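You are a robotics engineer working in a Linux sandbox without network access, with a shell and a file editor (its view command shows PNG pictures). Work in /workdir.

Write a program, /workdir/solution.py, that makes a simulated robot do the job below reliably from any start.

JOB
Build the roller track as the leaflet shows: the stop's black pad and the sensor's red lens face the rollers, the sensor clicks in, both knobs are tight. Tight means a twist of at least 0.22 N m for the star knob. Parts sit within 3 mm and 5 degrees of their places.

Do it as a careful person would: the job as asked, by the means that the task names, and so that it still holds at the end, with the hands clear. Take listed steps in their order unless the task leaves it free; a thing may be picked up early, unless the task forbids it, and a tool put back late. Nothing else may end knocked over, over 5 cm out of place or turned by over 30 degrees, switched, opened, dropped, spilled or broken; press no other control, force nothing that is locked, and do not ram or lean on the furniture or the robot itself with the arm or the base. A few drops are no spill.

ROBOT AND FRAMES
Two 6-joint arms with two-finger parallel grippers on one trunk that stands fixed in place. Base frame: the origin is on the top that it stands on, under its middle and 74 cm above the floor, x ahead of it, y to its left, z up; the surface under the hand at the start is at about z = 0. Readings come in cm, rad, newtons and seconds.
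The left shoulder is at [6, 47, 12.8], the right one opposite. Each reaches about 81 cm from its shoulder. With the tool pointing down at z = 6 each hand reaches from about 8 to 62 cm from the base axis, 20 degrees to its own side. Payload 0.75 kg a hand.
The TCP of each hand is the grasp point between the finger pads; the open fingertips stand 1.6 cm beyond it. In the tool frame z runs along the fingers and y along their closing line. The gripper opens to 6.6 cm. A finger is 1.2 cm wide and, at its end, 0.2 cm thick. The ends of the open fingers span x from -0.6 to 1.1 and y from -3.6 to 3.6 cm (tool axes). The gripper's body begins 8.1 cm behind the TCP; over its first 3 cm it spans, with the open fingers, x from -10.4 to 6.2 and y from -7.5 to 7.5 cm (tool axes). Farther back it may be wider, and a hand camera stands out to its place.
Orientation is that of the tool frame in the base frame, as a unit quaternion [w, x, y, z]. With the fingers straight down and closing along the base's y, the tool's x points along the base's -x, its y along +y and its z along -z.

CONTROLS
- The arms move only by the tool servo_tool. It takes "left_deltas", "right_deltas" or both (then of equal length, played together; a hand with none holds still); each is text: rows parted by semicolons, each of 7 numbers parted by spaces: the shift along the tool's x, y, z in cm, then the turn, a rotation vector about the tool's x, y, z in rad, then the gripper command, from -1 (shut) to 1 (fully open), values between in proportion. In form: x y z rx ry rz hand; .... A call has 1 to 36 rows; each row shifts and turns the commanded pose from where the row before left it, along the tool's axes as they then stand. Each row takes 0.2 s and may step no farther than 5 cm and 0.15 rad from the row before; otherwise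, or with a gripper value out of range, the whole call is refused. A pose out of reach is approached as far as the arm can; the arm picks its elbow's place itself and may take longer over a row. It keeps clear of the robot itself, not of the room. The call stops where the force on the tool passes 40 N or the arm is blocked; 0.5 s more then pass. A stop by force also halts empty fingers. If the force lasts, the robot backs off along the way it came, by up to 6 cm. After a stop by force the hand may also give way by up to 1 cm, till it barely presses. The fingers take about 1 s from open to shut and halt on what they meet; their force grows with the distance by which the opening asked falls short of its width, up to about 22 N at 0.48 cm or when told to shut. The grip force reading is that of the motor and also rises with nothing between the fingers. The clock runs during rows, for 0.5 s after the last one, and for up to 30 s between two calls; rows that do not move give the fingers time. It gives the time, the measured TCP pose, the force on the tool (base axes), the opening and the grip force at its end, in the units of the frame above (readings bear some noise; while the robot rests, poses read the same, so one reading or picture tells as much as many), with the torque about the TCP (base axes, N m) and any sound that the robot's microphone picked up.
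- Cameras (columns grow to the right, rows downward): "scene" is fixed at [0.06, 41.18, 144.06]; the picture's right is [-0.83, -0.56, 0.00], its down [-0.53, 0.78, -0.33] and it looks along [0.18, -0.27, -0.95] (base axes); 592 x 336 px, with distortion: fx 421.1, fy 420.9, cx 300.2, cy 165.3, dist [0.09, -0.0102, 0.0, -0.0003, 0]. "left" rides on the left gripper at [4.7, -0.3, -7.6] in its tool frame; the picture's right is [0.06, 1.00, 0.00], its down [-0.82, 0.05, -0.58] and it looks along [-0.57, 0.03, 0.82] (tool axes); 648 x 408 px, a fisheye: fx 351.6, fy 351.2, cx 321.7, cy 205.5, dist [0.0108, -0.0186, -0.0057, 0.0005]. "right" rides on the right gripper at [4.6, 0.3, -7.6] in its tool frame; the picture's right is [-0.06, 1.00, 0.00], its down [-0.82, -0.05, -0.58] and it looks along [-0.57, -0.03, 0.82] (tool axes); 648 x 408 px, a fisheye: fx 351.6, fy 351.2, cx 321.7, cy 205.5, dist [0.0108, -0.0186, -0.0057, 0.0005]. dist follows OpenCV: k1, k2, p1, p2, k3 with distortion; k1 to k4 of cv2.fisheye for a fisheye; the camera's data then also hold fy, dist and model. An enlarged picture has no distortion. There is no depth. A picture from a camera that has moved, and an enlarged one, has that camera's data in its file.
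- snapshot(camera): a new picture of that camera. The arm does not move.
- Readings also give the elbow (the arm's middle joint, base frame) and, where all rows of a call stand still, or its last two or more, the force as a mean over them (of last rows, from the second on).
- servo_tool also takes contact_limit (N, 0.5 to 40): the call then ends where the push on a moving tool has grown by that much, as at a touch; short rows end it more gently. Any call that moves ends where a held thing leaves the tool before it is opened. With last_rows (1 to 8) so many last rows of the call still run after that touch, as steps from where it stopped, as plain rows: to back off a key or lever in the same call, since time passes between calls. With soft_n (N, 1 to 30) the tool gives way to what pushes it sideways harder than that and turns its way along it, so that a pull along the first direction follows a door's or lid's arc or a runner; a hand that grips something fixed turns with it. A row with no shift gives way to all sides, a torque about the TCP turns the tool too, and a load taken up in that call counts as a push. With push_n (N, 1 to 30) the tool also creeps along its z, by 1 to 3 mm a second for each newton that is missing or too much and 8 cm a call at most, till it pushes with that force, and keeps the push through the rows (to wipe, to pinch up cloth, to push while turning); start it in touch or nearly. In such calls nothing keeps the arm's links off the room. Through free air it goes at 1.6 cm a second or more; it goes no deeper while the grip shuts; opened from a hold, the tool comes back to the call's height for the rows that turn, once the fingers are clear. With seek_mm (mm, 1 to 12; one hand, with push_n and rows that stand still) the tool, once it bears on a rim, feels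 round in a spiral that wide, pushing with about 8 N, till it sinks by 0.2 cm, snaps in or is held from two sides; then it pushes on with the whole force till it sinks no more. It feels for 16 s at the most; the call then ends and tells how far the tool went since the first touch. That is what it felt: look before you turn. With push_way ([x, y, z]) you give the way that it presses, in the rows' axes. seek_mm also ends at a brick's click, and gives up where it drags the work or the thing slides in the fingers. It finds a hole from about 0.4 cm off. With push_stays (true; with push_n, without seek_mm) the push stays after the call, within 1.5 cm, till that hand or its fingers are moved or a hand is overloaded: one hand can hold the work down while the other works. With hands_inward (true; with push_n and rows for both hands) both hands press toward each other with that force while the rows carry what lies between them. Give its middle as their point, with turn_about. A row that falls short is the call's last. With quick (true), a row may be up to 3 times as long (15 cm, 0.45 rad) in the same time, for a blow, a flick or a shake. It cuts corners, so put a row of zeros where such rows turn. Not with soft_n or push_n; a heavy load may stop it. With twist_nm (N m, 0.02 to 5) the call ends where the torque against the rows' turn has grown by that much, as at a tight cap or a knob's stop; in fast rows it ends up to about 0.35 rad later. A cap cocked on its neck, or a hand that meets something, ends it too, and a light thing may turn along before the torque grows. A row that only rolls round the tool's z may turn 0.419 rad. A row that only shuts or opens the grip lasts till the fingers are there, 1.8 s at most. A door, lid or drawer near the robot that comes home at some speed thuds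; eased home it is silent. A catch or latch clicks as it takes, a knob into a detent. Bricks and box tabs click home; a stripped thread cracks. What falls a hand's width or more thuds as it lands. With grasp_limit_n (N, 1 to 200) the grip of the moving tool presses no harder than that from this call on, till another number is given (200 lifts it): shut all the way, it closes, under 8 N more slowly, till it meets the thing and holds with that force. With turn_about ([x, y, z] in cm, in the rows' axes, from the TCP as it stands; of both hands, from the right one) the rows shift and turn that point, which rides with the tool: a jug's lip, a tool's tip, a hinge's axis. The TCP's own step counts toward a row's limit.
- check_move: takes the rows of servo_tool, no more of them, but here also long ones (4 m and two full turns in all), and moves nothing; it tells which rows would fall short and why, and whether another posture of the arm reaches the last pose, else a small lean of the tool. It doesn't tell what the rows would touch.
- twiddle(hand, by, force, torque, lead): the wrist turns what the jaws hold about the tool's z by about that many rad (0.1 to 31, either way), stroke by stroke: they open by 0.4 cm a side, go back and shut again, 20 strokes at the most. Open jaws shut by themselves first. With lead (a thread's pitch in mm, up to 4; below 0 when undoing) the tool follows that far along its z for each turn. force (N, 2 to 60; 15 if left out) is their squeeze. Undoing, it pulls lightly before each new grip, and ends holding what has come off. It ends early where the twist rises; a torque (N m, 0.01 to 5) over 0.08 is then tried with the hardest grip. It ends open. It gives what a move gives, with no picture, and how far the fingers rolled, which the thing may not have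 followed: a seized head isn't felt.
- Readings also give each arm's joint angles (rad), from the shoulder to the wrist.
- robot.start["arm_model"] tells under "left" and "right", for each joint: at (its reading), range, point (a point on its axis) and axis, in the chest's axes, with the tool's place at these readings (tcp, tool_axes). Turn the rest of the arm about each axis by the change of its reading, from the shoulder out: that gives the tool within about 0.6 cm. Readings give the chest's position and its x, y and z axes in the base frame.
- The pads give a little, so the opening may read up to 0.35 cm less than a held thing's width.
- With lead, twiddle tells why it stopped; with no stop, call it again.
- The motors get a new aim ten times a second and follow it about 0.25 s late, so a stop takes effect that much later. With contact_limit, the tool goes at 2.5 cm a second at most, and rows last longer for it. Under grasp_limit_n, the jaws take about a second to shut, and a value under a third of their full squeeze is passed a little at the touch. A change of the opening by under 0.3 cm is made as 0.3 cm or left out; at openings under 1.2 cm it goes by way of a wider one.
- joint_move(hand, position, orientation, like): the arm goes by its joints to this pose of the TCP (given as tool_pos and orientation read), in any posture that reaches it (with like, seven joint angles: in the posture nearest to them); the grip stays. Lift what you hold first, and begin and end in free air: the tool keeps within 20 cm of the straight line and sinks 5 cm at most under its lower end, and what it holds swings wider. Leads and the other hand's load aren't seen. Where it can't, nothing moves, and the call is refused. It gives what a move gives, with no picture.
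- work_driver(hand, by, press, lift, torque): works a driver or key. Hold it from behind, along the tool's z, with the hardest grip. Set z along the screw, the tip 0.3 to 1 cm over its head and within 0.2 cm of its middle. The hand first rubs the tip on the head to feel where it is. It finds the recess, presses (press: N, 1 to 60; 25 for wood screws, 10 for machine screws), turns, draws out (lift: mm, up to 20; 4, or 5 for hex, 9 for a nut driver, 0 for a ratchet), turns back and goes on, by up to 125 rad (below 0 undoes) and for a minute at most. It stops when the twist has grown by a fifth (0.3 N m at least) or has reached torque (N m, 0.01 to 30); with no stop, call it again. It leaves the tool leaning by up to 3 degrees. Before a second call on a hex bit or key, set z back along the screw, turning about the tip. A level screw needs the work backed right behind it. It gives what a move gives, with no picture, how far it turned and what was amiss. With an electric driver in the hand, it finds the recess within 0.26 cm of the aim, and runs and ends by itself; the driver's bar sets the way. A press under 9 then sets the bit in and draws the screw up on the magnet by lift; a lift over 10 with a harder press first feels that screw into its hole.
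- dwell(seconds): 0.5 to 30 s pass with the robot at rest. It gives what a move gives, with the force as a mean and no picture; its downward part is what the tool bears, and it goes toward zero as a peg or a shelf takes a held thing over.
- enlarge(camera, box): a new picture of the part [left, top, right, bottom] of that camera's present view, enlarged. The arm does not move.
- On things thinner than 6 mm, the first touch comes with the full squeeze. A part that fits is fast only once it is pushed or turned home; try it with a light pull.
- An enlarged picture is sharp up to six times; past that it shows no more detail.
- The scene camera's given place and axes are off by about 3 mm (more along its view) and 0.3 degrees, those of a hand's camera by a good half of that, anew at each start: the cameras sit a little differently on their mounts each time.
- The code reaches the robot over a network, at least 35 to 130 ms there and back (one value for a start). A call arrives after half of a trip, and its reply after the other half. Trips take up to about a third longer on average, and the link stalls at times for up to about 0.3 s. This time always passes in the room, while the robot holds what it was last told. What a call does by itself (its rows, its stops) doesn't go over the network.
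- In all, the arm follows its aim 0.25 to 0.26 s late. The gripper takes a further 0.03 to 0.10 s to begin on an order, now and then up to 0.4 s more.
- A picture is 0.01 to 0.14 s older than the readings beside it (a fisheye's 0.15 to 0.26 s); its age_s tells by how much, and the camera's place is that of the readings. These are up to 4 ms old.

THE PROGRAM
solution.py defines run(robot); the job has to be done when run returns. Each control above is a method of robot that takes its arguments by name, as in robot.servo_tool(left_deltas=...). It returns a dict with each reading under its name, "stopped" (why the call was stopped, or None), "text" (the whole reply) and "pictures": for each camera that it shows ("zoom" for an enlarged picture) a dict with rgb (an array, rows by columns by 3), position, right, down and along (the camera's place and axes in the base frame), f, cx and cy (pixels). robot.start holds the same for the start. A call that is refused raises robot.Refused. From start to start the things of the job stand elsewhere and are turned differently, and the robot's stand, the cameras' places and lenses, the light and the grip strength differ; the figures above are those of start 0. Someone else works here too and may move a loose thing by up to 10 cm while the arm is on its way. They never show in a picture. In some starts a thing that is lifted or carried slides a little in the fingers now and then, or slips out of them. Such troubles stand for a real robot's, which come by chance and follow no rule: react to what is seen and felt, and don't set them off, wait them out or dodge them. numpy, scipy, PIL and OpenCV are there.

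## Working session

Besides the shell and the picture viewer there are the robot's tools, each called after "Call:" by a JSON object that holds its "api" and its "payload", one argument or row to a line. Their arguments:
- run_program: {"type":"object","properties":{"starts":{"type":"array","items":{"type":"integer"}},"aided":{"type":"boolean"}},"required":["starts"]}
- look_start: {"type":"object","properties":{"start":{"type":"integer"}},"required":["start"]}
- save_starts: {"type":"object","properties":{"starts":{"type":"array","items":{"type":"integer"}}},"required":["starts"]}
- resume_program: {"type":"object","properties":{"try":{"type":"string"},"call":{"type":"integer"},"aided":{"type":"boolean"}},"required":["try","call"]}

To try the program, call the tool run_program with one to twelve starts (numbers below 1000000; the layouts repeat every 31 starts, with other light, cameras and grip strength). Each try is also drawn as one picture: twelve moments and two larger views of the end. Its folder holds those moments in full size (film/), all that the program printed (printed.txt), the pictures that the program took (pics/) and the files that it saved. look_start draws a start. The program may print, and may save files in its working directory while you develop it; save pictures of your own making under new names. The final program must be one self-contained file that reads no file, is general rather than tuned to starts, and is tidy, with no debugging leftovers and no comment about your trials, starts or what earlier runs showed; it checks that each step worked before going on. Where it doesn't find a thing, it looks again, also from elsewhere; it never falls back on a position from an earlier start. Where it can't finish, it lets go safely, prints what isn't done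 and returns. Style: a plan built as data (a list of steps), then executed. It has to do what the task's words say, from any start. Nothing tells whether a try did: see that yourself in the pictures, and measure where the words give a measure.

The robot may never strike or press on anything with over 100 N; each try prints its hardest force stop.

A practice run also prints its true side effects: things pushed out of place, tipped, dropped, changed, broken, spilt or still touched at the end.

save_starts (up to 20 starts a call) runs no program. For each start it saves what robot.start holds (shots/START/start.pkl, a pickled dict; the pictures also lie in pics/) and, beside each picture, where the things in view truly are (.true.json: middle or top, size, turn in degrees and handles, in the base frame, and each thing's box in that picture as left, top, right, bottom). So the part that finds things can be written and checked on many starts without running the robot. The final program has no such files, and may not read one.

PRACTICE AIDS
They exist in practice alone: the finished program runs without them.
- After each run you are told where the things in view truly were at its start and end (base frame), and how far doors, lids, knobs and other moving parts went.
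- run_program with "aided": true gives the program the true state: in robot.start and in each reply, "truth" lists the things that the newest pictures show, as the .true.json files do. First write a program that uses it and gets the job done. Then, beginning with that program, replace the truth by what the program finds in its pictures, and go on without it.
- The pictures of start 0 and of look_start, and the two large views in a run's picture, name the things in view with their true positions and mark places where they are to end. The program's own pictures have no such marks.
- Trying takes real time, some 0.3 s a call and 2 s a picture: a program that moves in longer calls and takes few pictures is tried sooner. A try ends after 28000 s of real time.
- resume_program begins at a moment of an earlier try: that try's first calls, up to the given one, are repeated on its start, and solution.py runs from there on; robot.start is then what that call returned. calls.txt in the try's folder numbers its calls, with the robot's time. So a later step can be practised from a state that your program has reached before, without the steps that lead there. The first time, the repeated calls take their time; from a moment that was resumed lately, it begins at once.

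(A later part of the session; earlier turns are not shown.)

```bash
cd /workdir && cat src/e_arm.py
```

```text
# --------------------------------------------------------------------------------------
# The arms
# --------------------------------------------------------------------------------------

SIDES = {"left": 1, "right": -1}
LOWEST = np.array([-1.2, -0.6, 0.3, -2.0, 0.3, -2.9])       # the joints' range that is used
HIGHEST = np.array([1.75, 1.19, 2.75, 2.0, 2.12, 2.9])
STRETCH = 60.0                                              # from the shoulder to the wrist, at most
BEND = np.r_[np.full(3, 0.06), np.full(3, 0.12 * DEG)]      # what the joints' offsets leave unexplained
DOWN = np.diag([-1.0, 1.0, -1.0])


def shoulder(side):
    return np.array([6, 47 * side, 12.8])


def links(side, q):
    """The poses of the upper arm, the forearm and the tool."""
    upper = pose(shoulder(side), rot_z(-side * q[0]) @ rot_y(q[1]))
    fore = upper @ pose((6, 0, 30), rot_y(q[2]))
    return upper, fore, fore @ pose((0, 0, 30), rot_z(-side * q[3]) @ rot_y(q[4]) @ rot_z(-side * q[5])) @ pose((0, 0, 20))


def forward(side, q):
    return links(side, q)[2]


def jacobian(side, q):
    T = forward(side, q)
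    return np.array([difference(T, forward(side, q + d)) * 1e4 for d in np.eye(6) * 1e-4]).T


def wrist(side, T):
    """Where the wrist is, seen from the shoulder, for one or many poses of the tool."""
    return T[..., :3, 3] - 20 * T[..., :3, 2] - shoulder(side)


def joints(side, T):
    """The joint angles for one or many poses of the tool; out of reach, the elbow is straight."""
    w, upper, kink = wrist(side, T), np.hypot(6, 30), np.arctan2(6, 30)
    bend = np.arccos(np.clip(((w ** 2).sum(-1) - upper ** 2 - 900) / (60 * upper), -1, 1))
    swing = np.arctan2(w[..., 1], w[..., 0])
    lean = (np.arctan2(np.hypot(w[..., 0], w[..., 1]), w[..., 2])
            - np.arctan2(30 * np.sin(bend), upper + 30 * np.cos(bend)) - kink)
    (s, c), (sp, cp) = ((np.sin(a), np.cos(a)) for a in (swing, lean + bend + kink))
    M = np.stack([c * cp, s * cp, -sp, -s, c, 0 * c, c * sp, s * sp, cp], -1).reshape(T.shape[:-2] + (3, 3)) @ T[..., :3, :3]
    return np.stack([-side * swing, lean, bend + kink, -side * np.arctan2(M[..., 1, 2], M[..., 0, 2]),
                     np.arccos(np.clip(M[..., 2, 2], -1, 1)), -side * np.arctan2(M[..., 2, 1], -M[..., 2, 0])], -1)


def text(rows):
    return ";".join(" ".join(f"{value:.5f}" for value in row) for row in rows)


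class Arm:
    """An arm with its hand and camera. Poses and joint angles are true ones unless called read."""

    found = True

    def __init__(self, name, belief, call, start):
        self.name, self.side, self.belief, self.call = name, SIDES[name], belief, call
        self.offsets, self.bend = np.zeros(6), np.zeros(6)
        self.offset_span = belief.add(self.correct_offsets, np.array([1.8, 0.9, 0.9, 3.2, 3.2, 3.2]) * DEG)
        self.bend_span = belief.add(self.correct_bend, BEND)
        # A joint comes to rest short of its command by its sag, and by its friction in the way it moved.
        self.sag = np.array([0.04, -0.57, 0.2, 0.07, -0.15, -0.22]) * DEG
        self.friction = np.array([0.3, 0.83, 0.25, 0.17, 0.15, 0.37]) * DEG
        self.read, self.held, self.opening = None, None, WIDE
        self.update(start)
        self.aim = self.read
        self.camera = Camera(belief, name, start["pictures"][name], self)

    def correct_offsets(self, step):
        self.offsets = self.offsets + step

    def correct_bend(self, step):
        self.bend = self.bend + step

    def update(self, reply):
        """Takes in new readings."""
        q = np.delete(reply[self.name + "_joint angles"], 2)
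        miss = np.array(reply[self.name + "_tool_pos"]) - forward(self.side, q)[:3, 3]
        q += np.linalg.pinv(forward(self.side, q)[:3, :3] @ jacobian(self.side, q)[:3], 0.05) @ miss
        if self.read is not None:
            keep = np.exp(-np.linalg.norm(q - self.read) / 1.5)
            self.belief.fade(self.bend_span, keep, np.diag((1 - keep ** 2) * BEND ** 2))
            self.bend = self.bend * keep
        self.read, self.gap = q, reply[self.name + "_finger_gap"]
        self.force = np.array(reply[self.name + "_wrist_force"])

    # What follows from the readings

    @property
    def q(self):
        return self.read + self.offsets

    @property
    def pose(self):
        return forward(self.side, self.q) @ nudge(self.bend)

    def slopes(self):
        return jacobian(self.side, self.q) @ self.belief.rows(self.offset_span) + self.belief.rows(self.bend_span)

    def joints(self, tools):
        return joints(self.side, tools @ inverse(nudge(self.bend)))

    def bodies(self):
        upper, fore, tool = links(self.side, self.q)
        return ([(LINK, upper), (LINK, upper @ pose((5, 0, 0))), (LINK, fore), (HAND, tool)]
                + [(shape, tool @ T) for shape, T in fingers(self.gap)])

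    def balls(self, tools):
        """The middles of balls that cover the elbow and the forearm, for many poses of the tool."""
        q = self.joints(tools)
        out = np.c_[np.cos(q[:, 0]), -self.side * np.sin(q[:, 0]), np.zeros(len(q))]
        s, c = np.sin(q[:, 1:2]), np.cos(q[:, 1:2])
        back, elbow = ((29 * s + x * c) * out + (29 * c - x * s) * UP for x in (0, 6))
        forearm = [elbow + share * (wrist(self.side, tools) - elbow) for share in (0, 0.2, 0.4, 0.6, 0.8)]
        return shoulder(self.side) + np.stack([back] + forearm, 1)

    def strain(self, tools):
        """How awkward poses of the tool are; infinite where the arm does not get there."""
        q, stretch = self.joints(tools), np.linalg.norm(wrist(self.side, tools), axis=-1)
        read, tilt = q - self.offsets, np.arccos(np.clip(-tools[..., 2, 2], -1, 1))
        cost = ((tilt / 0.35) ** 2 + (np.maximum(stretch - 56.5, 0) / 2) ** 2 + (q[..., 3] / 0.7) ** 2
                + (np.maximum(np.abs(read[..., 5]) - 2.2, 0) / 0.4) ** 2 + (np.maximum(read[..., 4] - 1.9, 0) / 0.15) ** 2
                + (np.minimum(q[..., 1], 0) / 0.2) ** 2 + (np.minimum(read[..., 4] - 0.7, 0) / 0.15) ** 2)
        return np.where((read > LOWEST).all(-1) & (read < HIGHEST).all(-1) & (stretch < STRETCH), cost, np.inf)

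    def within_reach(self, tool, stretch=STRETCH - 0.3):
        """The pose, drawn level toward the shoulder as far as the arm needs it."""
        w = wrist(self.side, tool)
        excess = np.hypot(*w[:2]) - np.sqrt(max(stretch ** 2 - w[2] ** 2, 100))
        return shifted(tool, -max(excess, 0) * unit(w * [1, 1, 0]))

    # Moving

    def servo(self, rows, **options):
        reply = self.call("servo_tool", **{self.name + "_deltas": text(rows)}, **options)
        if reply["stopped"] or "out of reach" in reply["text"]:
            self.aim = self.read
        return reply

    def take_aim(self):
        """Gives the arm its present pose as a command, so that what it aims at is known again."""
        tool = forward(self.side, self.read)
        self.aim = self.read
        self.call("joint_move", hand=self.name, position=tool[:3, 3].tolist(), like=np.insert(self.read, 2, 0).tolist(),
                  orientation=np.roll(Rotation.from_matrix(tool[:3, :3]).as_quat(), 1).tolist())

    @property
    def grip(self):
        return 2 * self.opening / WIDE - 1

    def set_opening(self, opening):
        if opening != self.opening:
            self.opening = opening
            self.servo([np.r_[np.zeros(6), self.grip]] * 2)

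    def follow(self, path, free=True, **options):
        """Moves through joint angles, with the commands ahead of them by each joint's lag.

        In free air, what the joints then lack refines their lags, and a stop is a setback.
        """
        slack, last, way, run, aims = self.aim - self.read, self.read, np.zeros(6), np.zeros(6), []
        for q in np.array(path) - self.offsets:
            step = q - last
            run, way = np.where(step * way > 0, run, 0) + np.abs(step), np.where(step != 0, np.sign(step), way)
            slack = slack + np.minimum(np.abs(step) / (0.04 * DEG), 1) * (self.sag + way * self.friction - slack)
            aims.append(q + slack)
            last = q
        tools = [forward(self.side, q) for q in [self.aim] + aims]
        self.aim = aims[-1]
        reply = self.servo([np.r_[difference(A, B), self.grip] for A, B in zip(tools, tools[1:])], **options)
        DEV.moved(self, last, way, run, free, reply)  #D
        if self.aim is self.read and (free or "left the" in reply["text"]):
            raise Setback(f"the {self.name} arm was stopped: {reply['stopped'] or 'out of reach'}")
        if free:
            lack = np.clip(last - self.read, -0.6 * DEG, 0.6 * DEG) * (run > 0.1 * DEG)
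            self.sag = self.sag + 0.45 * lack
            self.friction = np.maximum(self.friction + 0.12 * way * lack, 0)
        return reply

    def leg(self, start, goal):
        """Joint angles from one pose to another: along a straight line if that is short, else by the joints."""
        way, a, b = difference(start, goal), self.joints(start), self.joints(goal)
        shares = np.linspace(0, 1, int(np.abs((b - a) * (40, 40, 30, 15, 15, 10)).max()) + 5)
        if np.linalg.norm(way[:3]) < 20 and np.abs(b - a)[3:].max() < 0.6:
            return self.joints(np.array([start @ nudge(way * share) for share in shares]))
        return a + np.outer(shares, b - a)

    def swing(self, legs):
        """Moves along the legs, gently off and on in each."""
        path = []
        for leg in legs:
            tools = [forward(self.side, q) for q in leg]
            steps = np.array([difference(A, B) for A, B in zip(tools, tools[1:])]).reshape(-1, 2, 3)
            gone = np.r_[0, np.cumsum((np.linalg.norm(steps, axis=2) / (3.2, 0.11)).max(axis=1) + 1e-6)]
            pieces = int(1.5 * gone[-1] / 32) + 1
            for k in range(pieces):
                marks = gone[-1] * (k + eased(int(1.5 * gone[-1] / pieces) + 3)) / pieces
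                if len(path) + len(marks) > 36:
                    self.follow(path)
                    path = []
                path += list(np.array([np.interp(marks, gone, angles) for angles in leg.T]).T)
        self.follow(path)

    def line(self, tool, step=0.8, **options):
        """Moves straight, by about `step` a row."""
        start = self.pose
        way = difference(start, tool)
        count = min(int(max(np.linalg.norm(way[:3]) / step, np.linalg.norm(way[3:]) / 0.04)) + 2, 36)
        return self.follow([self.joints(start @ nudge(way * share)) for share in eased(count)], **options)

    def settle(self, tool, points, tolerance, tries=6):
        """Corrects the pose till the points, given in the tool's axes, are where they belong."""
        def miss(T):
            return np.linalg.norm((apply(T, points) - apply(tool, points)) * (1, 1, 0.4), axis=1).max()

        choices = np.array(list(itertools.product((0, 1), repeat=6)))[1:]
        for _ in range(tries):
            if miss(self.pose) < tolerance:
                break
            lack = self.joints(tool) - self.q
            targets = self.q + choices * lack
            merits = [miss(forward(self.side, q) @ nudge(self.bend)) for q in targets] + 0.012 * choices.sum(1)
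            self.follow([targets[merits.argmin()]] * 2)
        DEV.log("settled %.2f" % miss(self.pose))  #D


def eased(count):
    shares = np.arange(1, count + 1) / count
    return shares ** 2 * (3 - 2 * shares)
```

```bash
cd /workdir && cat src/f_cell.py
```

```text
# --------------------------------------------------------------------------------------
# The work cell: looking, finding things, and getting about
# --------------------------------------------------------------------------------------

KIT = [FRAME, CRADLE, CRADLE, *[BRAKE] * 2, *[STEEL] * 4, LEAFLET, BENCH, GUIDE, GUIDE, STOP, SENSOR, KNOB, KNOB]
ANYWHERE = (6, -72), (76, 72)
STRETCHES = {FRAME: ((10, -28), (52, 28)), LEAFLET: ((50, -30), (85, 30)), BENCH: ((62, -95), (100, -50))}
SHAKE = np.diag(np.r_[np.full(3, 0.02), np.full(3, 0.04 * DEG)] ** 2)      # of a camera, from picture to picture
SIGHT = rot_y(-22 * DEG) @ UP       # a line of sight of the hand's camera that the fingers leave free


class Cell:
    def __init__(self, robot):
        self.robot, self.belief, self.resting = robot, Belief(), True
        self.arms = [Arm(name, self.belief, self.call, robot.start) for name in SIDES]
        self.scene = Camera(self.belief, "scene", robot.start["pictures"]["scene"])
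        self.things = [Thing(self.belief, kind) for kind in KIT]
        self.frame = self.things[0]

    def call(self, name, **arguments):
        try:
            reply = getattr(self.robot, name)(**arguments)
        except self.robot.Refused as refusal:
            raise Setback(f"{name} was refused: {refusal}") from refusal
        DEV.called(self, name, arguments, reply)  #D
        if "left_tool_pos" in reply:
            self.resting = name == "dwell"
            for arm in self.arms:
                arm.update(reply)
        return reply

    def other(self, arm):
        return self.arms[1 - self.arms.index(arm)]

    def standing(self, without=()):
        """The things that have been found and are not in a hand."""
        return [t for t in self.things if t.found and t.base not in self.arms and t not in without]

    def obstacles(self, without=()):
        return [(TOP, pose()), (TRUNK, pose())] + [t.body for t in self.standing(without)]

    # Looking

    def picture(self, camera, around=None):
        """A new view from the camera; given points in the room, the part around them, enlarged."""
        if not self.resting:
            self.call("dwell", seconds=0.5)
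        if around is None:
            return View(self.call("snapshot", camera=camera.name)["pictures"][camera.name])
        size, pixels = camera.lens.size, camera.pixels(camera.lens, around)
        half = np.clip(np.ptp(pixels, axis=0) / 2 + 12, size / 12, size / 2)
        middle = np.clip((pixels.max(0) + pixels.min(0)) / 2, half, size - half)
        corners = [int(value) for value in np.r_[middle - half, middle + half]]
        return View(self.call("enlarge", camera=camera.name, box=corners)["pictures"]["zoom"])

    def blockers(self, camera, without=(), own_fingers=True):
        """All that may hide something from the camera."""
        bodies = [t.body for t in self.things if t.found and t not in without and t.kind is not BENCH]
        bodies += [(TRUNK, pose())] + [body for arm in self.arms if arm is not camera.base for body in arm.bodies()]
        return bodies + [(shape, camera.pose @ T) for shape, T in camera.riders if own_fingers]

    def in_sight(self, camera, view, points, without=()):
        return camera.shows(view, points) & ~hidden(points, camera.pose[:3, 3], self.blockers(camera, without))

    def fit(self, camera, view, things):
        slopes = np.vstack([node.slopes() for node in [camera] + things])
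        spread = slopes @ self.belief.covariance @ slopes.T
        spread[:6, :6] += SHAKE
        others = self.blockers(camera, things, own_fingers=False)
        return Fit(view, camera.pose, [t.body for t in things], spread, others, camera.riders), slopes

    def measure(self, camera, view, things):
        """Learns from the things that the view shows. Returns those, and those that it should show but doesn't."""
        fit, slopes = self.fit(camera, view, things)
        fit.solve()
        due = [(t, match) for t, match, shown in zip(things, fit.match, fit.shown) if shown > 5]
        seen, missed = [t for t, match in due if match >= 0.5], [t for t, match in due if match < 0.5]
        DEV.fitted(self, camera, things, fit)  #D
        if seen and missed:
            fit, slopes = self.fit(camera, view, seen)
            fit.solve()
        if seen:
            self.belief.absorb(fit, slopes)
        return seen, missed

    def sort_out(self, camera, view, thing):
        """Settles which way round a thing lies, and returns the fit of that way."""
        fits = []
        for mix_up in [pose()] + thing.kind.mix_ups:
            fit, _ = self.fit(camera, view, [thing])
            fit.start[1], fit.root = fit.start[1] @ mix_up, block_diag(np.eye(6), adjoint(inverse(mix_up))) @ fit.root
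            fits.append((fit.solve(), mix_up))
        fit, mix_up = max(fits, key=lambda pair: pair[0].score)
        if len(fits) > 1: DEV.log("sort", thing.kind.name, ["%.1f/%.2f" % (f.score, f.match[0]) for f, _ in fits])  #D
        thing.turn(mix_up)
        return fit

    def outline(self, things):
        return np.vstack([apply(t.pose, t.kind.skin) for t in things])

    # Finding

    def bench_colour(self, camera, view):
        points = box(range(8, 70, 3), range(-60, 61, 3), (0,))
        points = points[self.in_sight(camera, view, points)]
        return np.median(view.colours(camera.pixels(view, points)), axis=0) if len(points) else np.full(3, 100.0)

    def candidates(self, camera, view, kind, stretch, eager):
        """Yields places where a thing of the kind may be: a base, a pose on it, and the doubt about that."""
        if kind in (STEEL, BRAKE):
            bench = self.bench_colour(camera, view)
            for cradle, bed in itertools.product([t for t in self.standing() if t.kind is CRADLE], CRADLE_BEDS):
                colours = view.colours(camera.pixels(view, apply(cradle.pose @ bed, kind.core)))
                suits = {k: likeness(colours, bench, k.tint).mean() for k in (STEEL, BRAKE)}
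                if max(suits, key=suits.get) is kind:
                    DEV.log("tint", kind.name, np.array(list(suits.values())))  #D
                    yield cradle, bed, np.r_[0.08, 0.3, 0.03, 0.003, 0, 0.008]
            if not eager:
                return
        placings = [flat(0, 0, yaw * DEG) @ rest for rest in kind.rests for yaw in kind.yaws]
        sweep = Sweep(view, camera.pose, *(stretch or STRETCHES.get(kind, ANYWHERE)), self.blockers(camera))
        for merit, place in sweep.best(kind, placings, 4):
            DEV.log("sweep", camera.name, kind.name, "%.2f" % merit, place[:2, 3])  #D
            if merit > (0.2 if not kind.tint else 0.4 if eager else 0.5):
                yield None, place, on_bench(0.8, min(40 / kind.shape.radius, 12))

    def seek(self, camera, view, things, stretch=None, eager=False):
        """Looks in a view for things whose places are unknown, and makes sure of each in an enlarged picture."""
        zoom = None
        for kind in dict.fromkeys(t.kind for t in things):
            wanted = [t for t in things if t.kind is kind and not t.found]
            for base, place, spread in self.candidates(camera, view, kind, stretch, eager) if wanted else ():
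                thing, others = wanted[0], self.obstacles()
                thing.put(place, spread, base)
                if kind.tint:
                    core, outline = apply(thing.pose, kind.core), self.outline([base or thing])
                    shown = self.in_sight(camera, view, outline, [base, thing] + [t for t in self.things if base and t.base is base])
                    if distance(core, others).min() < 0 or shown.mean() < (0.35 if eager else 0.55):
                        thing.lose()
                        continue
                    if not (zoom and camera.shows(zoom, outline, 12).all()):
                        zoom = self.picture(camera, outline)
                fit = self.sort_out(camera, zoom if kind.tint else view, thing)
                if fit.match[0] > (0.62 if eager else 0.72) and fit.shown[0] > 12 and self.measure(camera, fit.view, [thing])[0]:
                    wanted.remove(thing)
                    if not wanted:
                        break
                else:
                    DEV.fitted(self, camera, [thing], fit, "no")  #D
                    thing.lose()

    def vantages(self, targets):
        """Yields the scene camera, then the hands' cameras as they look at one target after another on their sides."""
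        for arm in self.arms:
            self.park(arm)
        yield self.scene
        for x, y in targets:
            for arm in self.arms:
                self.park(self.other(arm))
                self.view_from(arm, np.array([x, y * arm.side, 0]), 44, pitch=-10)
                yield arm.camera
        yield self.scene

    def search(self, things, targets=((32, 31), (50, 32), (52, 8), (32, 48), (30, 5))):
        """Looks from one place after another till the things are found; the second time round it asks for less."""
        for eager in (False, True):
            for camera in self.vantages(targets):
                self.seek(camera, self.picture(camera), things, eager=eager)
                if all(t.found for t in things):
                    return
        DEV.log("NOT FOUND", [t.kind.name for t in things if not t.found])  #D

    # Getting about

    def clearance(self, arm, tools, gap, without=(), loaded=True, far=8.5):
        """How much room the arm, the hand and what it holds have at each of the poses."""
        tools, (points, radii) = np.array(tools), hand_balls(gap)
        if arm.held and loaded:
            points = np.vstack([points, apply(arm.held.local, arm.held.kind.skin)])
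        radii = np.r_[radii, np.zeros(len(points) - len(radii)), np.full(6, 6.0)]
        bodies = self.obstacles(without) + (self.other(arm).bodies() if loaded else [])
        return (distance(np.hstack([apply(tools, points), arm.balls(tools)]), bodies, far) - radii).min(axis=1)

    def travel(self, arm, goal):
        """Takes the hand to a pose by the lowest way that keeps clear of everything."""
        if not np.isfinite(arm.strain(goal)):
            raise Setback(f"the {arm.name} hand cannot get there")
        routes = []
        for height, stretch in ((0, 0), (8, 59), (12, 59), (16, 58), (20, 56), (12, 53), (24, 52), (24, 45), (30, 50)):
            vias = [arm.within_reach(raised(T, max(height - T[2, 3], 0)), stretch) for T in (arm.pose, goal) if height]
            vias = [forward(arm.side, np.clip(arm.joints(T), LOWEST + arm.offsets, HIGHEST + arm.offsets)) for T in vias]
            stations = [arm.pose] + [T @ nudge(arm.bend) for T in vias] + [goal]
            legs = [arm.leg(a, b) for a, b in zip(stations, stations[1:]) if np.abs(a - b).max() > 1e-3 or b is goal]
            tools = np.array([forward(arm.side, q) for q in np.vstack(legs)]) @ nudge(arm.bend)
            room, tips = self.clearance(arm, tools, arm.opening or arm.gap), apply(tools, box((-8, 8), (0,), (0,)))
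            gone = np.r_[0, np.cumsum(np.linalg.norm(np.diff(tips, axis=0), axis=2).max(axis=1))]
            needed = np.minimum(np.minimum(room[0] + 0.2 * gone, room[-1] + 0.2 * (gone[-1] - gone)) - 0.15, 2)
            least = np.minimum(np.minimum(room[0] + 0.02 * gone, room[-1] + 0.02 * (gone[-1] - gone)) - 0.15, 0.5)
            routes.append(((room - least).min() >= 0, (room - needed).min(), legs))
            if routes[-1][1] >= 0:
                break
        passable, _, legs = max(routes, key=lambda route: route[:2])
        DEV.log("travel", arm.name, goal[:3, 3], "routes", np.array([r[1] for r in routes]), "%.2f %.2f" % (room[0], room[-1]))  #D
        if not passable:
            raise Setback(f"the {arm.name} hand has no clear way")
        arm.swing(legs)

    def hover(self, arm, tool, back=0.0, up=0.0):
        """Takes the hand about so far back from a pose and so far above it. Tells whether there was room."""
        for share in (1, 0.8, 1.3, 0.6, 1.7, 0.4, 0.2):
            goal = arm.within_reach(raised(tool @ pose((0, 0, -back * share)), up * share))
            if np.isfinite(arm.strain(goal)) and self.clearance(arm, [goal], arm.opening or arm.gap)[0] > 0.4:
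                self.travel(arm, goal)
                return True
        return False

    def view_from(self, arm, target, away, yaw=0, pitch=0):
        """Brings the hand's camera about so far from a point, facing it. Its yaw counts from straight outward."""
        outward = np.arctan2(*(target - shoulder(arm.side))[1::-1])
        choices = np.array(list(itertools.product(range(-120, 121, 20), range(-20, 41, 10), (1, 0.8, 1.25))))
        tools = []
        for aside, tilt, scale in choices:
            R = rot_z(outward + aside * DEG) @ rot_y(-tilt * DEG) @ DOWN
            tools.append(pose(target - R @ (away * scale * SIGHT + arm.camera.local[:3, 3]), R))
        costs = 0.2 * arm.strain(np.array(tools)) + (((choices - (yaw, pitch, 1)) / (40, 15, 0.15)) ** 2).sum(1)
        for k in np.argsort(costs)[:min(np.isfinite(costs).sum(), 60)]:
            if self.clearance(arm, [tools[k]], WIDE)[0] > 2:
                return self.travel(arm, tools[k])
        raise Setback(f"the {arm.name} hand finds no place to look from")

    def park(self, arm):
        """Takes the hand out of the way, with its camera facing the middle of the bench."""
        place = pose((33, 45 * arm.side, 22), rot_z(-arm.side * 92 * DEG) @ rot_y(-10 * DEG) @ DOWN)
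        if np.abs(arm.joints(place) - arm.q).max() > 0.15:
            self.travel(arm, place)

    def survey(self):
        """Finds the frame, learns the arms' errors by looking at it from several sides, and finds the rest."""
        for arm in self.arms:
            arm.take_aim()
        self.search([self.frame], ((30, 0), (26, 6), (34, -6)))
        if not self.frame.found:
            raise Setback("the frame is not to be seen")
        for arm in self.arms:
            for away, yaw, pitch in ((38, 0, -10), (28, 70, 0), (28, -70, 0), (24, 0, 10)):
                self.view_from(arm, self.frame.centre, away, yaw, pitch)
                view = self.picture(arm.camera)
                if yaw > 0:
                    self.sort_out(arm.camera, view, self.frame)
                self.measure(arm.camera, view, [self.frame])
            self.park(arm)
        self.search([t for t in self.things if not t.found])
```

```bash
cd /workdir && cat src/g_planner.py src/h_skills.py src/z_plan.py
```

```text
# --------------------------------------------------------------------------------------
# Choosing the hand, the grasp, and where to set a part down if it has to be taken anew
# --------------------------------------------------------------------------------------

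SLACK = 1.5         # how much wider than a part the fingers open around it
REGRASP = 9.0       # the cost of setting a part down and taking it again


class Transfer:
    """One carry of a part: by which arm, in which grasp, and to which pose (None for its seat)."""

    def __init__(self, arm, grasp, spot):
        self.arm, self.grasp, self.spot = arm, grasp, spot


def free_spots(cell, thing):
    """Poses in which the thing could rest on the bench, and a cost for how cramped each is."""
    kind, others = thing.kind, cell.obstacles([thing])[1:] + [(BENCH_FRONT, pose())]
    places, apart = box(np.arange(11, 62, 1.0), np.arange(-48, 49, 1.0), (0.6,)), 4 if kind.shape.radius < 5 else 2
    room, chosen = distance(places, others), []
    while room.max() > 3.2:
        chosen.append(places[room.argmax()] * (1, 1, 0))
        room[np.linalg.norm(places - chosen[-1], axis=1) < apart] = 0
    yaws = (0,) if kind is KNOB else range(0, 360, 20 if kind is SENSOR else 15)
    turned = np.array([flat(0, 0, yaw * DEG) @ rest for yaw in yaws for rest in kind.rests[:kind.steady]])
    spots = np.array([shifted(turned, place) for place in chosen]).reshape(-1, 4, 4)
    room = distance(apply(spots, kind.skin[:16 if kind.shape.radius < 5 else 50]), others, 5).min(axis=1)
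    return spots[room > 1.5], 6 / room[room > 1.5]


def plan_transfer(cell, thing, seat):
    """The first carry of the cheapest chain of carries that brings the thing to its seat."""
    kind, holder = thing.kind, thing.base if thing.base in cell.arms else None
    goals = np.array([cell.frame.pose @ seat.pose @ twin for twin in kind.twins])
    options = [(arm, grasp) for arm in cell.arms for grasp in kind.grasps]
    if holder:
        options.append((holder, Grasp(inverse(thing.local), holder.gap, 0)))

    def cheapest(spots, cramped, most):
        places = np.concatenate([[thing.pose], goals, spots])
        is_goal = (np.arange(len(places)) > 0) & (np.arange(len(places)) <= len(goals))
        lifts = np.where(is_goal, seat.gates[0] + 0.7, 2.5)[:, None] * UP
        costs = np.array([np.maximum(*(arm.strain(shifted(places @ grasp.pose, by)) for by in (0, lifts))) + grasp.cost
                          for arm, grasp in options]).T
        for k, (arm, grasp) in enumerate(options):
            costs[is_goal, k] += np.where(-(goals @ grasp.pose)[:, 2, 2] < np.cos(seat.lean), np.inf, 0)
        if holder:
            costs[0] = np.inf
            costs[0, -1] = 0
        stay = np.r_[np.inf, np.full(len(goals), np.inf), REGRASP + cramped]
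        unchecked = np.isfinite(costs)
        unchecked[0] &= not holder
        while True:
            values = [np.where(is_goal, 0, np.inf)]
            onward = [(costs + values[0][:, None]).min(axis=0)]
            for _ in range(2 if len(spots) else 0):
                values.append(np.where(is_goal, 0, stay + (costs + onward[-1]).min(axis=1)))
                onward.append((costs + values[-1][:, None]).min(axis=0))
            if not (costs[0] + onward[-1]).min() < most:
                return None
            chain, at = [], 0
            while not is_goal[at]:
                k = (costs[at] + onward.pop()).argmin()
                chain += [(at, k), ((costs[:, k] + values.pop()).argmin(), k)]
                at = chain[-1][0]
            for k in {k for at, k in chain if unchecked[at, k]}:
                (arm, grasp), index = options[k], np.flatnonzero(unchecked[:, k])
                for back in (0, 2.5):
                    tools = places[index] @ grasp.pose @ pose((0, 0, -back))
                    clear = cell.clearance(arm, tools, grasp.width + SLACK, [thing], loaded=False, far=6.5) > 0.08
                    costs[index[~clear], k], index = np.inf, index[clear]
                unchecked[:, k] = False
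            if all(np.isfinite(costs[link]) for link in chain):
                at, k = chain[1]
                DEV.log("plan", kind.name, [(options[k][0].name, int(k), "%.0f" % costs[at, k], places[at][:2, 3].round().tolist()) for at, k in chain])  #D
                return Transfer(*options[k], None if is_goal[at] else places[at])

    transfer = cheapest(np.zeros((0, 4, 4)), np.zeros(0), REGRASP) or cheapest(*free_spots(cell, thing), np.inf)
    if not transfer:
        raise Setback(f"no way is seen to bring the {kind.name} to its place")
    return transfer
# --------------------------------------------------------------------------------------
# Taking, setting down and fitting parts
# --------------------------------------------------------------------------------------

IN_FINGERS = np.r_[0.2, 0.04, 0.2, 1 * DEG, 2 * DEG, 0.7 * DEG]      # the doubt about a part just grasped


class Seat:
    """A part's pose on the frame.

    `gates` are the heights above it at which the part may catch on its way in, `aim` is how
    closely it has to be lined up, and `lean` how far the hand may lean while it puts it there.
    """

    def __init__(self, place, gates, aim, lean=55 * DEG):
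        self.pose, self.gates, self.aim, self.lean = place, gates, aim, lean


def find_again(cell, arm, view, things):
    """Finds things that are no longer where they were: first near there in the view, then anywhere."""
    for thing in things:
        if thing.found:
            middle = thing.centre[:2]
            for rider in [t for t in cell.things if t.base is thing] + [thing]:
                rider.lose()
            cell.seek(arm.camera, view, [thing], (middle - 14, middle + 14), eager=True)
    cell.seek(arm.camera, view, [t for t in cell.things if t.kind in (STEEL, BRAKE) and not t.found])
    if not all(t.found for t in things):
        cell.search([t for t in cell.things if not t.found])


def inspect(cell, arm, thing, shift):
    """Looks at a thing and its neighbours with the hand's camera. It is a setback if any has moved off."""
    outline = cell.outline([thing])
    group = [t for t in cell.standing() if t.kind.tint and (t.base is None or t is thing)
             and (t is thing or distance(outline, [t.body]).min() < 6)]
    for member in [t for t in group if t.base is None and t is not cell.frame]:
        member.loosen(on_bench(shift, shift * 40 / member.kind.shape.radius))
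    view = cell.picture(arm.camera)
    before = thing.pose
    if thing.kind.mix_ups and shift > 0.3:
        cell.sort_out(arm.camera, view, thing)
    seen, missed = cell.measure(arm.camera, view, group)
    if missed or thing not in seen:
        find_again(cell, arm, view, missed or [thing])
        raise Setback(f"the {(missed or [thing])[0].kind.name} is not where it was")
    return np.linalg.norm(difference(before, thing.pose)[3:]) < 8 * DEG


def pick(cell, thing, seat):
    """Takes a thing up in the way that suits its seat, and returns the arm that holds it."""
    transfer = plan_transfer(cell, thing, seat)
    arm, grasp = transfer.arm, transfer.grasp
    cell.park(cell.other(arm))
    arm.set_opening(WIDE)
    if not cell.hover(arm, thing.pose @ grasp.pose, 8, 3):
        cell.view_from(arm, thing.centre, 24)
    if not inspect(cell, arm, thing, 0.4):
        return pick(cell, thing, seat)
    if cell.hover(arm, thing.pose @ grasp.pose, 4):
        inspect(cell, arm, thing, 0.1)
    tool = thing.pose @ grasp.pose
    arm.set_opening(grasp.width + SLACK)
    cell.travel(arm, arm.within_reach(tool @ pose((0, 0, -2.5)), STRETCH - 0.01))
    arm.line(tool)
    arm.settle(tool, box((-3, 3), (0,), (0,)), 0.14, 4)
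    before = inverse(arm.pose) @ thing.pose
    arm.set_opening(0)
    DEV.log("GRIP", thing.kind.name, arm.gap, difference(tool, arm.pose) / ([1] * 3 + [DEG] * 3))  #D
    if abs(arm.gap - grasp.width + 0.12) > 0.4:
        arm.set_opening(min(grasp.width + 2 * SLACK, WIDE))
        withdraw(arm)
        raise Setback(f"the {thing.kind.name} was not grasped")
    # The pads centre the thing between them and square it up; the rest stays as it was seen.
    off = difference(pose(), before @ grasp.pose) * (1, 0, 1, 0, 1, 0)
    thing.put(nudge(off) @ inverse(grasp.pose), IN_FINGERS, arm)
    arm.held = thing
    arm.line(arm.within_reach(raised(arm.pose, 1.5), STRETCH + 0.3), 0.5)
    arm.line(arm.within_reach(raised(arm.pose, 3)))
    return arm


def withdraw(arm, by=4.0):
    """Draws the open fingers back from what they are around."""
    for share in (0.5, 0.5):
        arm.line(arm.within_reach(arm.pose @ pose((0, 0, -by * share)), STRETCH + 0.3))


def release(arm, place, spread, base=None):
    thing, arm.held = arm.held, None
    arm.set_opening(min(arm.gap + SLACK, WIDE))
    thing.put(place, spread, base)
    withdraw(arm)
    arm.set_opening(WIDE)


def tool_for(arm, place, height=0.0):
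    """The pose of the tool that has the held thing so high above a place."""
    return raised(place, height) @ inverse(arm.held.local)


def sight_load(cell, arm, cameras):
    """Measures how the thing sits in the fingers, and where the frame is beside it."""
    thing = arm.held
    thing.loosen(IN_FINGERS * (1, 0, 1, 0, 1, 0))
    for camera in cameras:
        view = cell.picture(camera, None if camera is arm.camera else cell.outline([thing]))
        cell.measure(camera, view, [thing, cell.frame])
    DEV.log("inhand", thing.local[:3, 3], turn_vector(thing.local) / DEG, "sd", np.sqrt(np.diag(cell.belief.covariance)[thing.span]) / ([1] * 3 + [DEG] * 3))  #D


def set_down(cell, arm, spot):
    cell.hover(arm, tool_for(arm, spot), up=3)
    sight_load(cell, arm, [arm.camera, cell.scene])
    arm.line(arm.within_reach(tool_for(arm, spot, 1), STRETCH))
    arm.settle(tool_for(arm, spot, 1), apply(arm.held.local, arm.held.kind.skin[:8]), 0.2, 3)
    arm.line(tool_for(arm, spot, -0.2), 0.4, free=False)
    release(arm, spot, on_bench(0.3, 4))


def bring(cell, thing, seat):
    """Gets the thing into a hand that can put it on its seat, and returns that hand's arm."""
    for _ in range(4):
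        arm = thing.base if thing.base in cell.arms else pick(cell, thing, seat)
        spot = plan_transfer(cell, thing, seat).spot
        if spot is None:
            return arm
        set_down(cell, arm, spot)
    raise Setback(f"the {thing.kind.name} does not come into a fit grasp")


def line_up(cell, arm, seat):
    """Holds the part just over its seat. Returns the seat's pose on the frame, turned as the part will lie."""
    thing, top = arm.held, seat.gates[0]
    places = np.array([seat.pose @ twin for twin in thing.kind.twins])
    place = places[arm.strain(tool_for(arm, cell.frame.pose @ places, top + 0.6)).argmin()]
    cell.hover(arm, tool_for(arm, cell.frame.pose @ place, top + 0.5), up=1.5)
    cell.frame.loosen(on_bench(0.05, 0.15))
    sight_load(cell, arm, [arm.camera, cell.scene, cell.other(arm).camera])
    tool = tool_for(arm, cell.frame.pose @ place, top + 0.5)
    arm.line(tool)
    arm.settle(tool, apply(thing.local, thing.kind.skin[:8]), seat.aim)
    return place


def height(cell, thing, place):
    """How high the thing is above a place on the frame."""
    return thing.centre[2] - apply(cell.frame.pose @ place, thing.kind.shape.centre)[2]


def lower(cell, arm, seat, place):
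    """Lowers the part through its gates, feeling about where it catches."""
    thing = arm.held
    for gate in seat.gates:
        goal = cell.frame.pose @ place
        arm.line(tool_for(arm, goal, max(gate - 0.6, -0.1)), 0.3, free=False)
        DEV.log("gate", gate, difference(goal, thing.pose) / ([1] * 3 + [DEG] * 3), arm.force)  #D
        if height(cell, thing, place) > gate - 0.25:
            DEV.log("CAUGHT")  #D
            arm.servo([np.r_[np.zeros(6), arm.grip]] * 2, push_n=8, seek_mm=4, push_way=(-arm.pose[2, :3]).tolist())
            DEV.log("sought", difference(goal, thing.pose) / ([1] * 3 + [DEG] * 3), arm.force, (arm.aim - arm.read) / DEG)  #D
            arm.aim = arm.read
    arm.line(tool_for(arm, cell.frame.pose @ place, -0.2), 0.3, free=False)
    DEV.log("down", difference(cell.frame.pose @ place, thing.pose) / ([1] * 3 + [DEG] * 3), arm.force)  #D


def check_seated(cell, arm, thing, place):
    """Looks whether a part that has been let go lies on its seat."""
    cell.frame.loosen(on_bench(0.1, 0.3))
    cell.hover(arm, arm.pose, up=5)
    seen, _ = cell.measure(arm.camera, cell.picture(arm.camera), [thing, cell.frame])
    off = np.abs(apply(thing.local, thing.kind.skin) - apply(place, thing.kind.skin)).max(axis=0)
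    DEV.log("SEATED?", thing.kind.name, thing in seen, off, thing.local[:3, 3])  #D
    return thing in seen and (off < 0.35).all()


def fit_part(cell, thing, seat):
    arm = bring(cell, thing, seat)
    place = line_up(cell, arm, seat)
    lower(cell, arm, seat, place)
    release(arm, place, np.r_[0.15, 0.15, 0.3, 1.5 * DEG, 1.5 * DEG, 0.7 * DEG], cell.frame)
    return check_seated(cell, arm, thing, place)
def run(robot):
    cell = Cell(robot)
    try:
        cell.survey()
        DEV.state(cell)
        steps = [(STEEL if k < 4 else BRAKE, Seat(pose((x, 0, 3.4)), [1.05], 0.15)) for k, x in enumerate(SLOTS)]
        steps += [(STOP, Seat(pose((16.3, 0, 1.45)), [2.65, 1.15], 0.09))]
        steps += [(SENSOR, Seat(pose((13.7, 14.1, 1.6)), [1.8], 0.09))]
        steps += [(GUIDE, Seat(pose((0, y, 4.1)), [2.32, 1.21], 0.08)) for y in (SIDE_Y, -SIDE_Y)]
        steps += [(KNOB, Seat(pose((0, y, 5.67)), [0.75], 0.08, 8 * DEG)) for y in (SIDE_Y, -SIDE_Y)]
        for k in DEV.opt["steps"]:
            kind, seat = steps[k]
            for attempt in range(3):
                free = [t for t in cell.things if t.kind is kind and t.found and t.base is not cell.frame]
                thing = min(free, key=lambda t: np.linalg.norm(t.centre - (cell.frame.pose @ seat.pose)[:3, 3]) * (t.base not in cell.arms))
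                DEV.log("==== STEP", k, kind.name)
                try:
                    fit_part(cell, thing, seat)
                    break
                except Setback as setback:
                    DEV.log("SETBACK", setback)
    finally:
        DEV.state(cell)
```

```bash
cd /workdir && cat dev/hooks.py dev/build.py dev/mock.py dev/mockall.sh dev/fm.py dev/ld.py dev/sub.py; ls runs
```

```text
import os,pickle,time,json
import numpy as np, cv2
np.set_printoptions(precision=2,suppress=True,linewidth=220)
class Dev:
    def __init__(s,G): s.G=G; s.f=None; s.n=0; s.t=0; s.calls=0; s.pic=0; s.truth={}; s.moves=[]; s.t0=time.time(); s.keep=True
    def log(s,*a):
        if s.f is None: s.f=open('dev.log','w')
        print('%d|%.0f'%(s.calls,s.t),*a,file=s.f,flush=True)
    def called(s,cell,name,args,r):
        s.calls+=1; s.t=r.get('t',s.t); s.cell=cell
        if r.get('pictures'): s.pic+=1
        if r.get('truth'): s.truth=r['truth']
        extra=[l for l in r['text'].split('\n') if not l.startswith(('left_','right_','t:','chest','taken')) and 'joints allow' not in l and 'times; it has' not in l]
        if extra or r.get('stopped'): s.log('  >>',name,{k:v for k,v in args.items() if 'deltas' not in k},r.get('stopped'),'|'.join(extra)[:500])
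    def moved(s,arm,goal,way,run,free,r):
        s.moves.append((arm.name,goal,arm.read,arm.aim,way,run,free,arm.held and arm.held.kind.name,arm.force,s.calls))
        if len(s.moves)%20==0: s.save()
    def save(s): pickle.dump(s.moves,open('moves.pkl','wb'))
    def err(s,t):
        G=s.G; names={'frame':'track frame','cradle':'roller cradle','sensor':'photo sensor'}
        tr=s.truth['things'] if isinstance(s.truth,dict) and 'things' in s.truth else s.truth
        c=[x for x in tr or [] if isinstance(x,dict) and x.get('name')==names.get(t.kind.name,t.kind.name)]
        if not c: return ''
        p=G['apply'](t.pose,(2.25,1.4,3.2)) if t.kind.name=='frame' else t.centre
        x=min(c,key=lambda x:np.linalg.norm(x['centre']-p)); return 'e'+str(np.round(p-x['centre'],2))
    def fitted(s,cell,eye,things,fit,tag=''):
        G=s.G; s.n+=1; v=fit.view; P=fit.poses; out=[]
        for k,t in enumerate(things):
            d=G['difference'](G['inverse'](fit.start[0])@fit.start[k+1],G['inverse'](P[0])@P[k+1])
            out.append('%s m%.2f n%.0f d%.2f/%.1f %s'%(t.kind.name,fit.match[k],fit.shown[k],np.linalg.norm(d[:3]),np.degrees(np.linalg.norm(d[3:])),s.err(t)))
        s.log('fit#%d'%s.n,tag,eye.name,'z' if not v.fisheye and not any(v.dist) else '','x%.1f'%np.linalg.norm(fit.x),' ; '.join(out))
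        im=np.ascontiguousarray(v.rgb).copy()
        for _,e,_ in fit.edges():
            o,st=e.search(2.5)
            for p,oo,ss in zip(e.pixels,o,st):
                c=(0,255,0) if ss>0 and abs(oo)<1.2 else (255,0,255) if ss==0 else (255,128,0)
                cv2.circle(im,tuple(int(x) for x in p*16),10,c,-1,cv2.LINE_AA,4)
        os.makedirs('fits',exist_ok=True); cv2.imwrite('fits/%03d.jpg'%s.n,im[...,::-1],[1,92])
        if s.keep:
            kinds={id(K.shape):n for n,K in G.items() if isinstance(K,G['Kind'])}; kinds.update({id(S):n for n,S in G.items() if isinstance(S,G['Shape'])}); kinds.update({id(S):k for k,S in G['FINGERS'].items()})
            nm=lambda B:[(kinds[id(a)],b) for a,b in B]
            vv={k:x for k,x in v.__dict__.items() if k not in('image','rgb')}
            pickle.dump(dict(view=vv,png=cv2.imencode('.png',v.rgb)[1],start=fit.start,shapes=[kinds[id(x)] for x in fit.shapes],root=fit.root,x=fit.x,others=nm(fit.others),riders=nm(fit.riders),eye=eye.name,truth=s.truth),open('fits/%03d.pkl'%s.n,'wb'))
    def state(s,cell):
        for a in cell.arms: s.log(a.name,'off',np.degrees(a.offsets),'sd',np.degrees(np.sqrt(np.diag(cell.belief.covariance)[a.offset_span])),'sag',np.degrees(a.sag),'fr',np.degrees(a.friction))
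        for t in cell.things:
            if t.found: s.log('  ',t.kind.name,t.centre,'%.0f'%np.degrees(s.G['heading'](t.pose)),s.err(t))
        s.log('real %.0fs cpu %.0fs pics %d'%(time.time()-s.t0,time.process_time(),s.pic)); s.save()
import glob,sys,re
final='--final' in sys.argv
src=''.join(open(f).read().rstrip('\n')+'\n\n\n' for f in sorted(glob.glob('/workdir/src/*.py'))).rstrip('\n')+'\n'
if final:
    src=''.join(l for l in src.splitlines(True) if not l.rstrip().endswith('#D')); assert 'DEV' not in src
else:
    opts=[a for a in sys.argv[1:] if '=' in a]
    src=src.replace('DEG = np.pi / 180\n','import sys; sys.path.insert(0,"/workdir/dev"); import hooks; DEV=hooks.Dev(globals()); DEV.opt=dict(%s)\nDEG = np.pi / 180\n'%','.join(opts),1)
open('/workdir/solution.py','w').write(src); compile(src,'solution.py','exec'); print(len(src.splitlines()),'lines')
exec(open('/workdir/dev/ld.py').read())
import io,traceback
NAMES={'track frame':FRAME,'roller cradle':CRADLE,'steel roller':STEEL,'brake roller':BRAKE,'end stop':STOP,'guide rail':GUIDE,'star knob':KNOB,'photo sensor':SENSOR,'leaflet':LEAFLET}
class Mock:
    class Refused(Exception): pass
    def __init__(s,st):
        s.start=pickle.load(open(f'/workdir/shots/{st}/start.pkl','rb')); s.t=0; s.cell=None; s.n=0
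        s.C={h:forward(d,np.delete(s.start[h+'_joint angles'],2)) for h,d in SIDES.items()}; s.gap={h:6.6 for h in SIDES}
    def reply(s,text=''):
        r={'t':s.t,'stopped':None,'text':text}; s.n+=1
        for h,d in SIDES.items():
            q=joints(d,s.C[h]); r[h+'_joint angles']=np.insert(q,2,0); r[h+'_tool_pos']=forward(d,q)[:3,3]; r[h+'_finger_gap']=s.gap[h]; r[h+'_wrist_force']=[0,0,0]; r[h+'_ft_torque']=[0,0,0]
        return r
    def dwell(s,seconds): s.t+=seconds; return s.reply()
    def joint_move(s,hand,position,orientation,like): s.C[hand]=pose(position,q2R(orientation)); return s.reply()
    def twiddle(s,hand,**k): s.gap[hand]=4.1; return s.reply(TW)
    def servo_tool(s,**k):
        for h,d in SIDES.items():
            if h+'_deltas' not in k: continue
            rows=np.array([[float(v) for v in r.split()] for r in k[h+'_deltas'].split(';')]); assert len(rows)<=36
            for r in rows:
                assert np.linalg.norm(r[:3])<5 and np.linalg.norm(r[3:6])<.15,r
                s.C[h]=s.C[h]@nudge(r[:6]); s.t+=.2
                if np.linalg.norm(wrist(d,s.C[h]))>60.55: return s.reply('out of reach')
            g=(r[6]+1)*3.3
            if g>0: s.gap[h]=g
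            elif s.gap[h]>0:
                a=[a for a in s.cell.arms if a.name==h][0]
                if not a.held:
                    t=min(s.cell.standing(),key=lambda t:np.linalg.norm(t.centre-a.pose[:3,3])*(1 if t.kind.grasps else 99)-(3 if t.kind is GUIDE else 0)); s.gap[h]=t.kind.grasps[0].width-.1
        s.t+=.5; return s.reply('click' if 'push_n' in k else '')
TW='the twist rose'
def setup(st,rng=None):
    TR=json.load(open(f'/workdir/shots/{st}/pics/000_scene.true.json'))['things']; R=Mock(st)
    def survey(c):
        R.cell=c
        for a in c.arms: a.sag*=0; a.friction*=0; a.take_aim()
        for a in c.arms: c.park(a)
        for t in TR:
            K=NAMES[t['name']]; T=tpose(t); x=[x for x in c.things if x.kind is K and not x.found][0]
            if K in(STEEL,BRAKE): T=raised(T,2.2)
            if K is SENSOR: T=T@K.rests[0]
            if K is LEAFLET: T=T@flat(0,0,np.pi/2)
            if rng is not None and K is not LEAFLET: T=shifted(T,np.r_[rng.normal(0,.1,2),0])
            x.put(T,np.zeros(6))
        for x in c.things:
            if x.kind is LEAFLET and not x.found: x.put(flat(69,0,0),np.zeros(6))
            if x.kind is BENCH: x.put(flat(80,c.frame.centre[1]-63,0),np.zeros(6))
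    Cell.survey=survey; Cell.picture=lambda *a,**k:None; Cell.measure=lambda s,c,v,t,*a,**k:(list(t),[]); Cell.sort_out=lambda *a,**k:None
    return R
if __name__=='__main__':
  for st in map(int,sys.argv[1:]):
    DEV.f=io.StringIO(); DEV.calls=0; DEV.opt={'steps':range(12)}; DEV.save=lambda:None; t0=time.time(); R=setup(st)
    try: run(R)
    except Exception: print(st); traceback.print_exc(limit=-3)
    L=DEV.f.getvalue(); open(f'/tmp/mock{st}.log','w').write(L)
    P=[l.split(' ',2)[2] for l in L.split('\n') if ' plan ' in l]
    import re
    out=[]; 
    for blk in L.split('==== STEP')[1:]:
        p=[l for l in blk.split('\n') if ' plan ' in l][:1]
        e=re.findall(r"\('(\w)\w+', \d+, '(\w+)'",p[0]) if p else []
        out.append('/'.join(a[0].upper()+a[1]+'+'+b[1] for a,b in zip(e[::2],e[1::2]))+('!' if 'SETBACK' in blk else ''))
    print(st,'%.0fs %d calls cpu %.0f'%(R.t,R.n,time.time()-t0),' '.join(out),set(re.findall('SETBACK (.*)',L)))
cd /workdir; export OMP_NUM_THREADS=1 OPENBLAS_NUM_THREADS=1
timeout 500 python3 dev/mock.py 0 1 2 3 4 5 6 7 > /tmp/m1 2>&1 & timeout 500 python3 dev/mock.py 8 9 10 11 12 13 14 15 > /tmp/m2 2>&1; wait; cat /tmp/m1 /tmp/m2 | cut -c1-330 | head -${1:-24}
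import sys,glob; sys.path.insert(0,'/workdir/dev')
from mont import mont
import argparse
a=argparse.ArgumentParser(); a.add_argument('run'); a.add_argument('n',nargs='+'); a.add_argument('-c',type=int,default=2); a.add_argument('-o',default='a'); a.add_argument('-s',type=float,default=1)
a=a.parse_args(); d=sorted(glob.glob(f'/workdir/runs/{a.run}*'))[0]
mont([f'{d}/fits/{int(n):03d}.jpg' for n in a.n],f'/workdir/pics/{a.o}.png',a.c,False,a.s)
import glob,json,pickle,sys,os,time
sys.path.insert(0,"/workdir/dev"); import hooks; DEV=hooks.Dev(globals()); DEV.opt={}; DEV.f=sys.stdout
for _f in sorted(glob.glob('/workdir/src/*.py')): exec(compile(open(_f).read(),_f,'exec'))
np.set_printoptions(precision=2,suppress=True,linewidth=170)
def q2R(q): return Rotation.from_quat([q[1],q[2],q[3],q[0]]).as_matrix()
def overlay(view,edges,scale=2,search=2.5):
    im=cv2.resize(view.rgb,None,fx=scale,fy=scale,interpolation=cv2.INTER_CUBIC)
    for e in edges:
        if not len(e) or e.view is not view: continue
        o,s=e.search(search)
        for p,n,oo,ss in zip(e.pixels,e.across,o,s):
            c=(0,255,0) if ss>0 and abs(oo)<1.2 else (255,0,255) if ss==0 else (255,128,0)
            cv2.circle(im,tuple(int(v) for v in ((p+.5)*scale-.5)*16),12,c,-1,cv2.LINE_AA,4)
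    return im
def show(ims,cols=2,out='a'):
    w=max(i.shape[1] for i in ims); h=max(i.shape[0] for i in ims); M=np.zeros((h*((len(ims)+cols-1)//cols),w*cols,3),np.uint8)
    for k,i in enumerate(ims): M[k//cols*h:k//cols*h+i.shape[0],k%cols*w:k%cols*w+i.shape[1]]=i
    cv2.imwrite(f'/workdir/pics/{out}.png',M[...,::-1])
def tpose(t):
    T=flat(*t['centre'][:2],t['yaw']*DEG)
    return T@pose((-2.25,-1.4,0)) if t['name']=='track frame' else T
def loadfit(run,n):
    d=pickle.load(open(glob.glob(f'/workdir/runs/{run}*/fits/{n:03d}.pkl')[0],'rb')); v=View.__new__(View); v.__dict__.update(d['view'])
    v.rgb=cv2.imdecode(d['png'],1); v.image=cv2.GaussianBlur(v.rgb.astype(np.float32),(0,0),0.7)
    def sh(n):
        x=FINGERS[n] if isinstance(n,int) else globals()[n]
        return x.shape if isinstance(x,Kind) else x
    f=Fit(v,d['start'][0],[(sh(a),b) for a,b in zip(d['shapes'],d['start'][1:])],np.eye(len(d['root'])),[(sh(a),b) for a,b in d['others']],[(sh(a),b) for a,b in d['riders']])
    f.root=d['root']; f.x=np.zeros(len(d['x'])); f.x0=d['x']; f.d=d; return f
def ov(f,scale=1): return overlay(f.view,[e for _,e,_ in f.edges()],scale)
def parfit(fits,make,P,steps,rounds=2):
    """coordinate search on shape parameters for the summed score"""
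    def val(P):
        S=make(P); t=0
        for f in fits: f.shapes[0]=S; x=f.x.copy(); f.refine((4,3)); t+=f.match[0]; f.xn=f.x; f.x=x
        return t/len(fits)
    best=val(P)
    for s in steps:
      for r in range(rounds):
        for k in P:
            for d in (s,-s):
                Q=dict(P); Q[k]+=d; v=val(Q)
                if v>best:
                    best,P=v,Q
                    for f in fits: f.x=f.xn
                    break
      print(s,round(best,3),{k:round(v,3) for k,v in P.items()})
    val(P); return P
def sub(p,*pairs):
    p='/workdir/'+p; s=open(p).read()
    for a,b in zip(pairs[::2],pairs[1::2]):
        assert s.count(a)>=1,(p,a); s=s.replace(a,b)
    open(p,'w').write(s)
def cut(p,a,b,new):
    p='/workdir/'+p; s=open(p).read(); i=s.index(a); j=s.index(b,i) if b else len(s); open(p,'w').write(s[:i]+new+s[j:])
002_start0
003_start0
004_start0
005_start1
005_start10
005_start11
005_start12
005_start2
005_start3
005_start4
005_start5
005_start6
005_start7
005_start8
005_start9
006_start12
006_start3
006_start4
007_start0
008_start11
008_start12
008_start13
008_start15
008_start2
008_start3
008_start4
008_start5
008_start6
008_start7
008_start8
008_start9
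009_start3
010_start2
010_start3
011_start2
012_start3
013_start3
```

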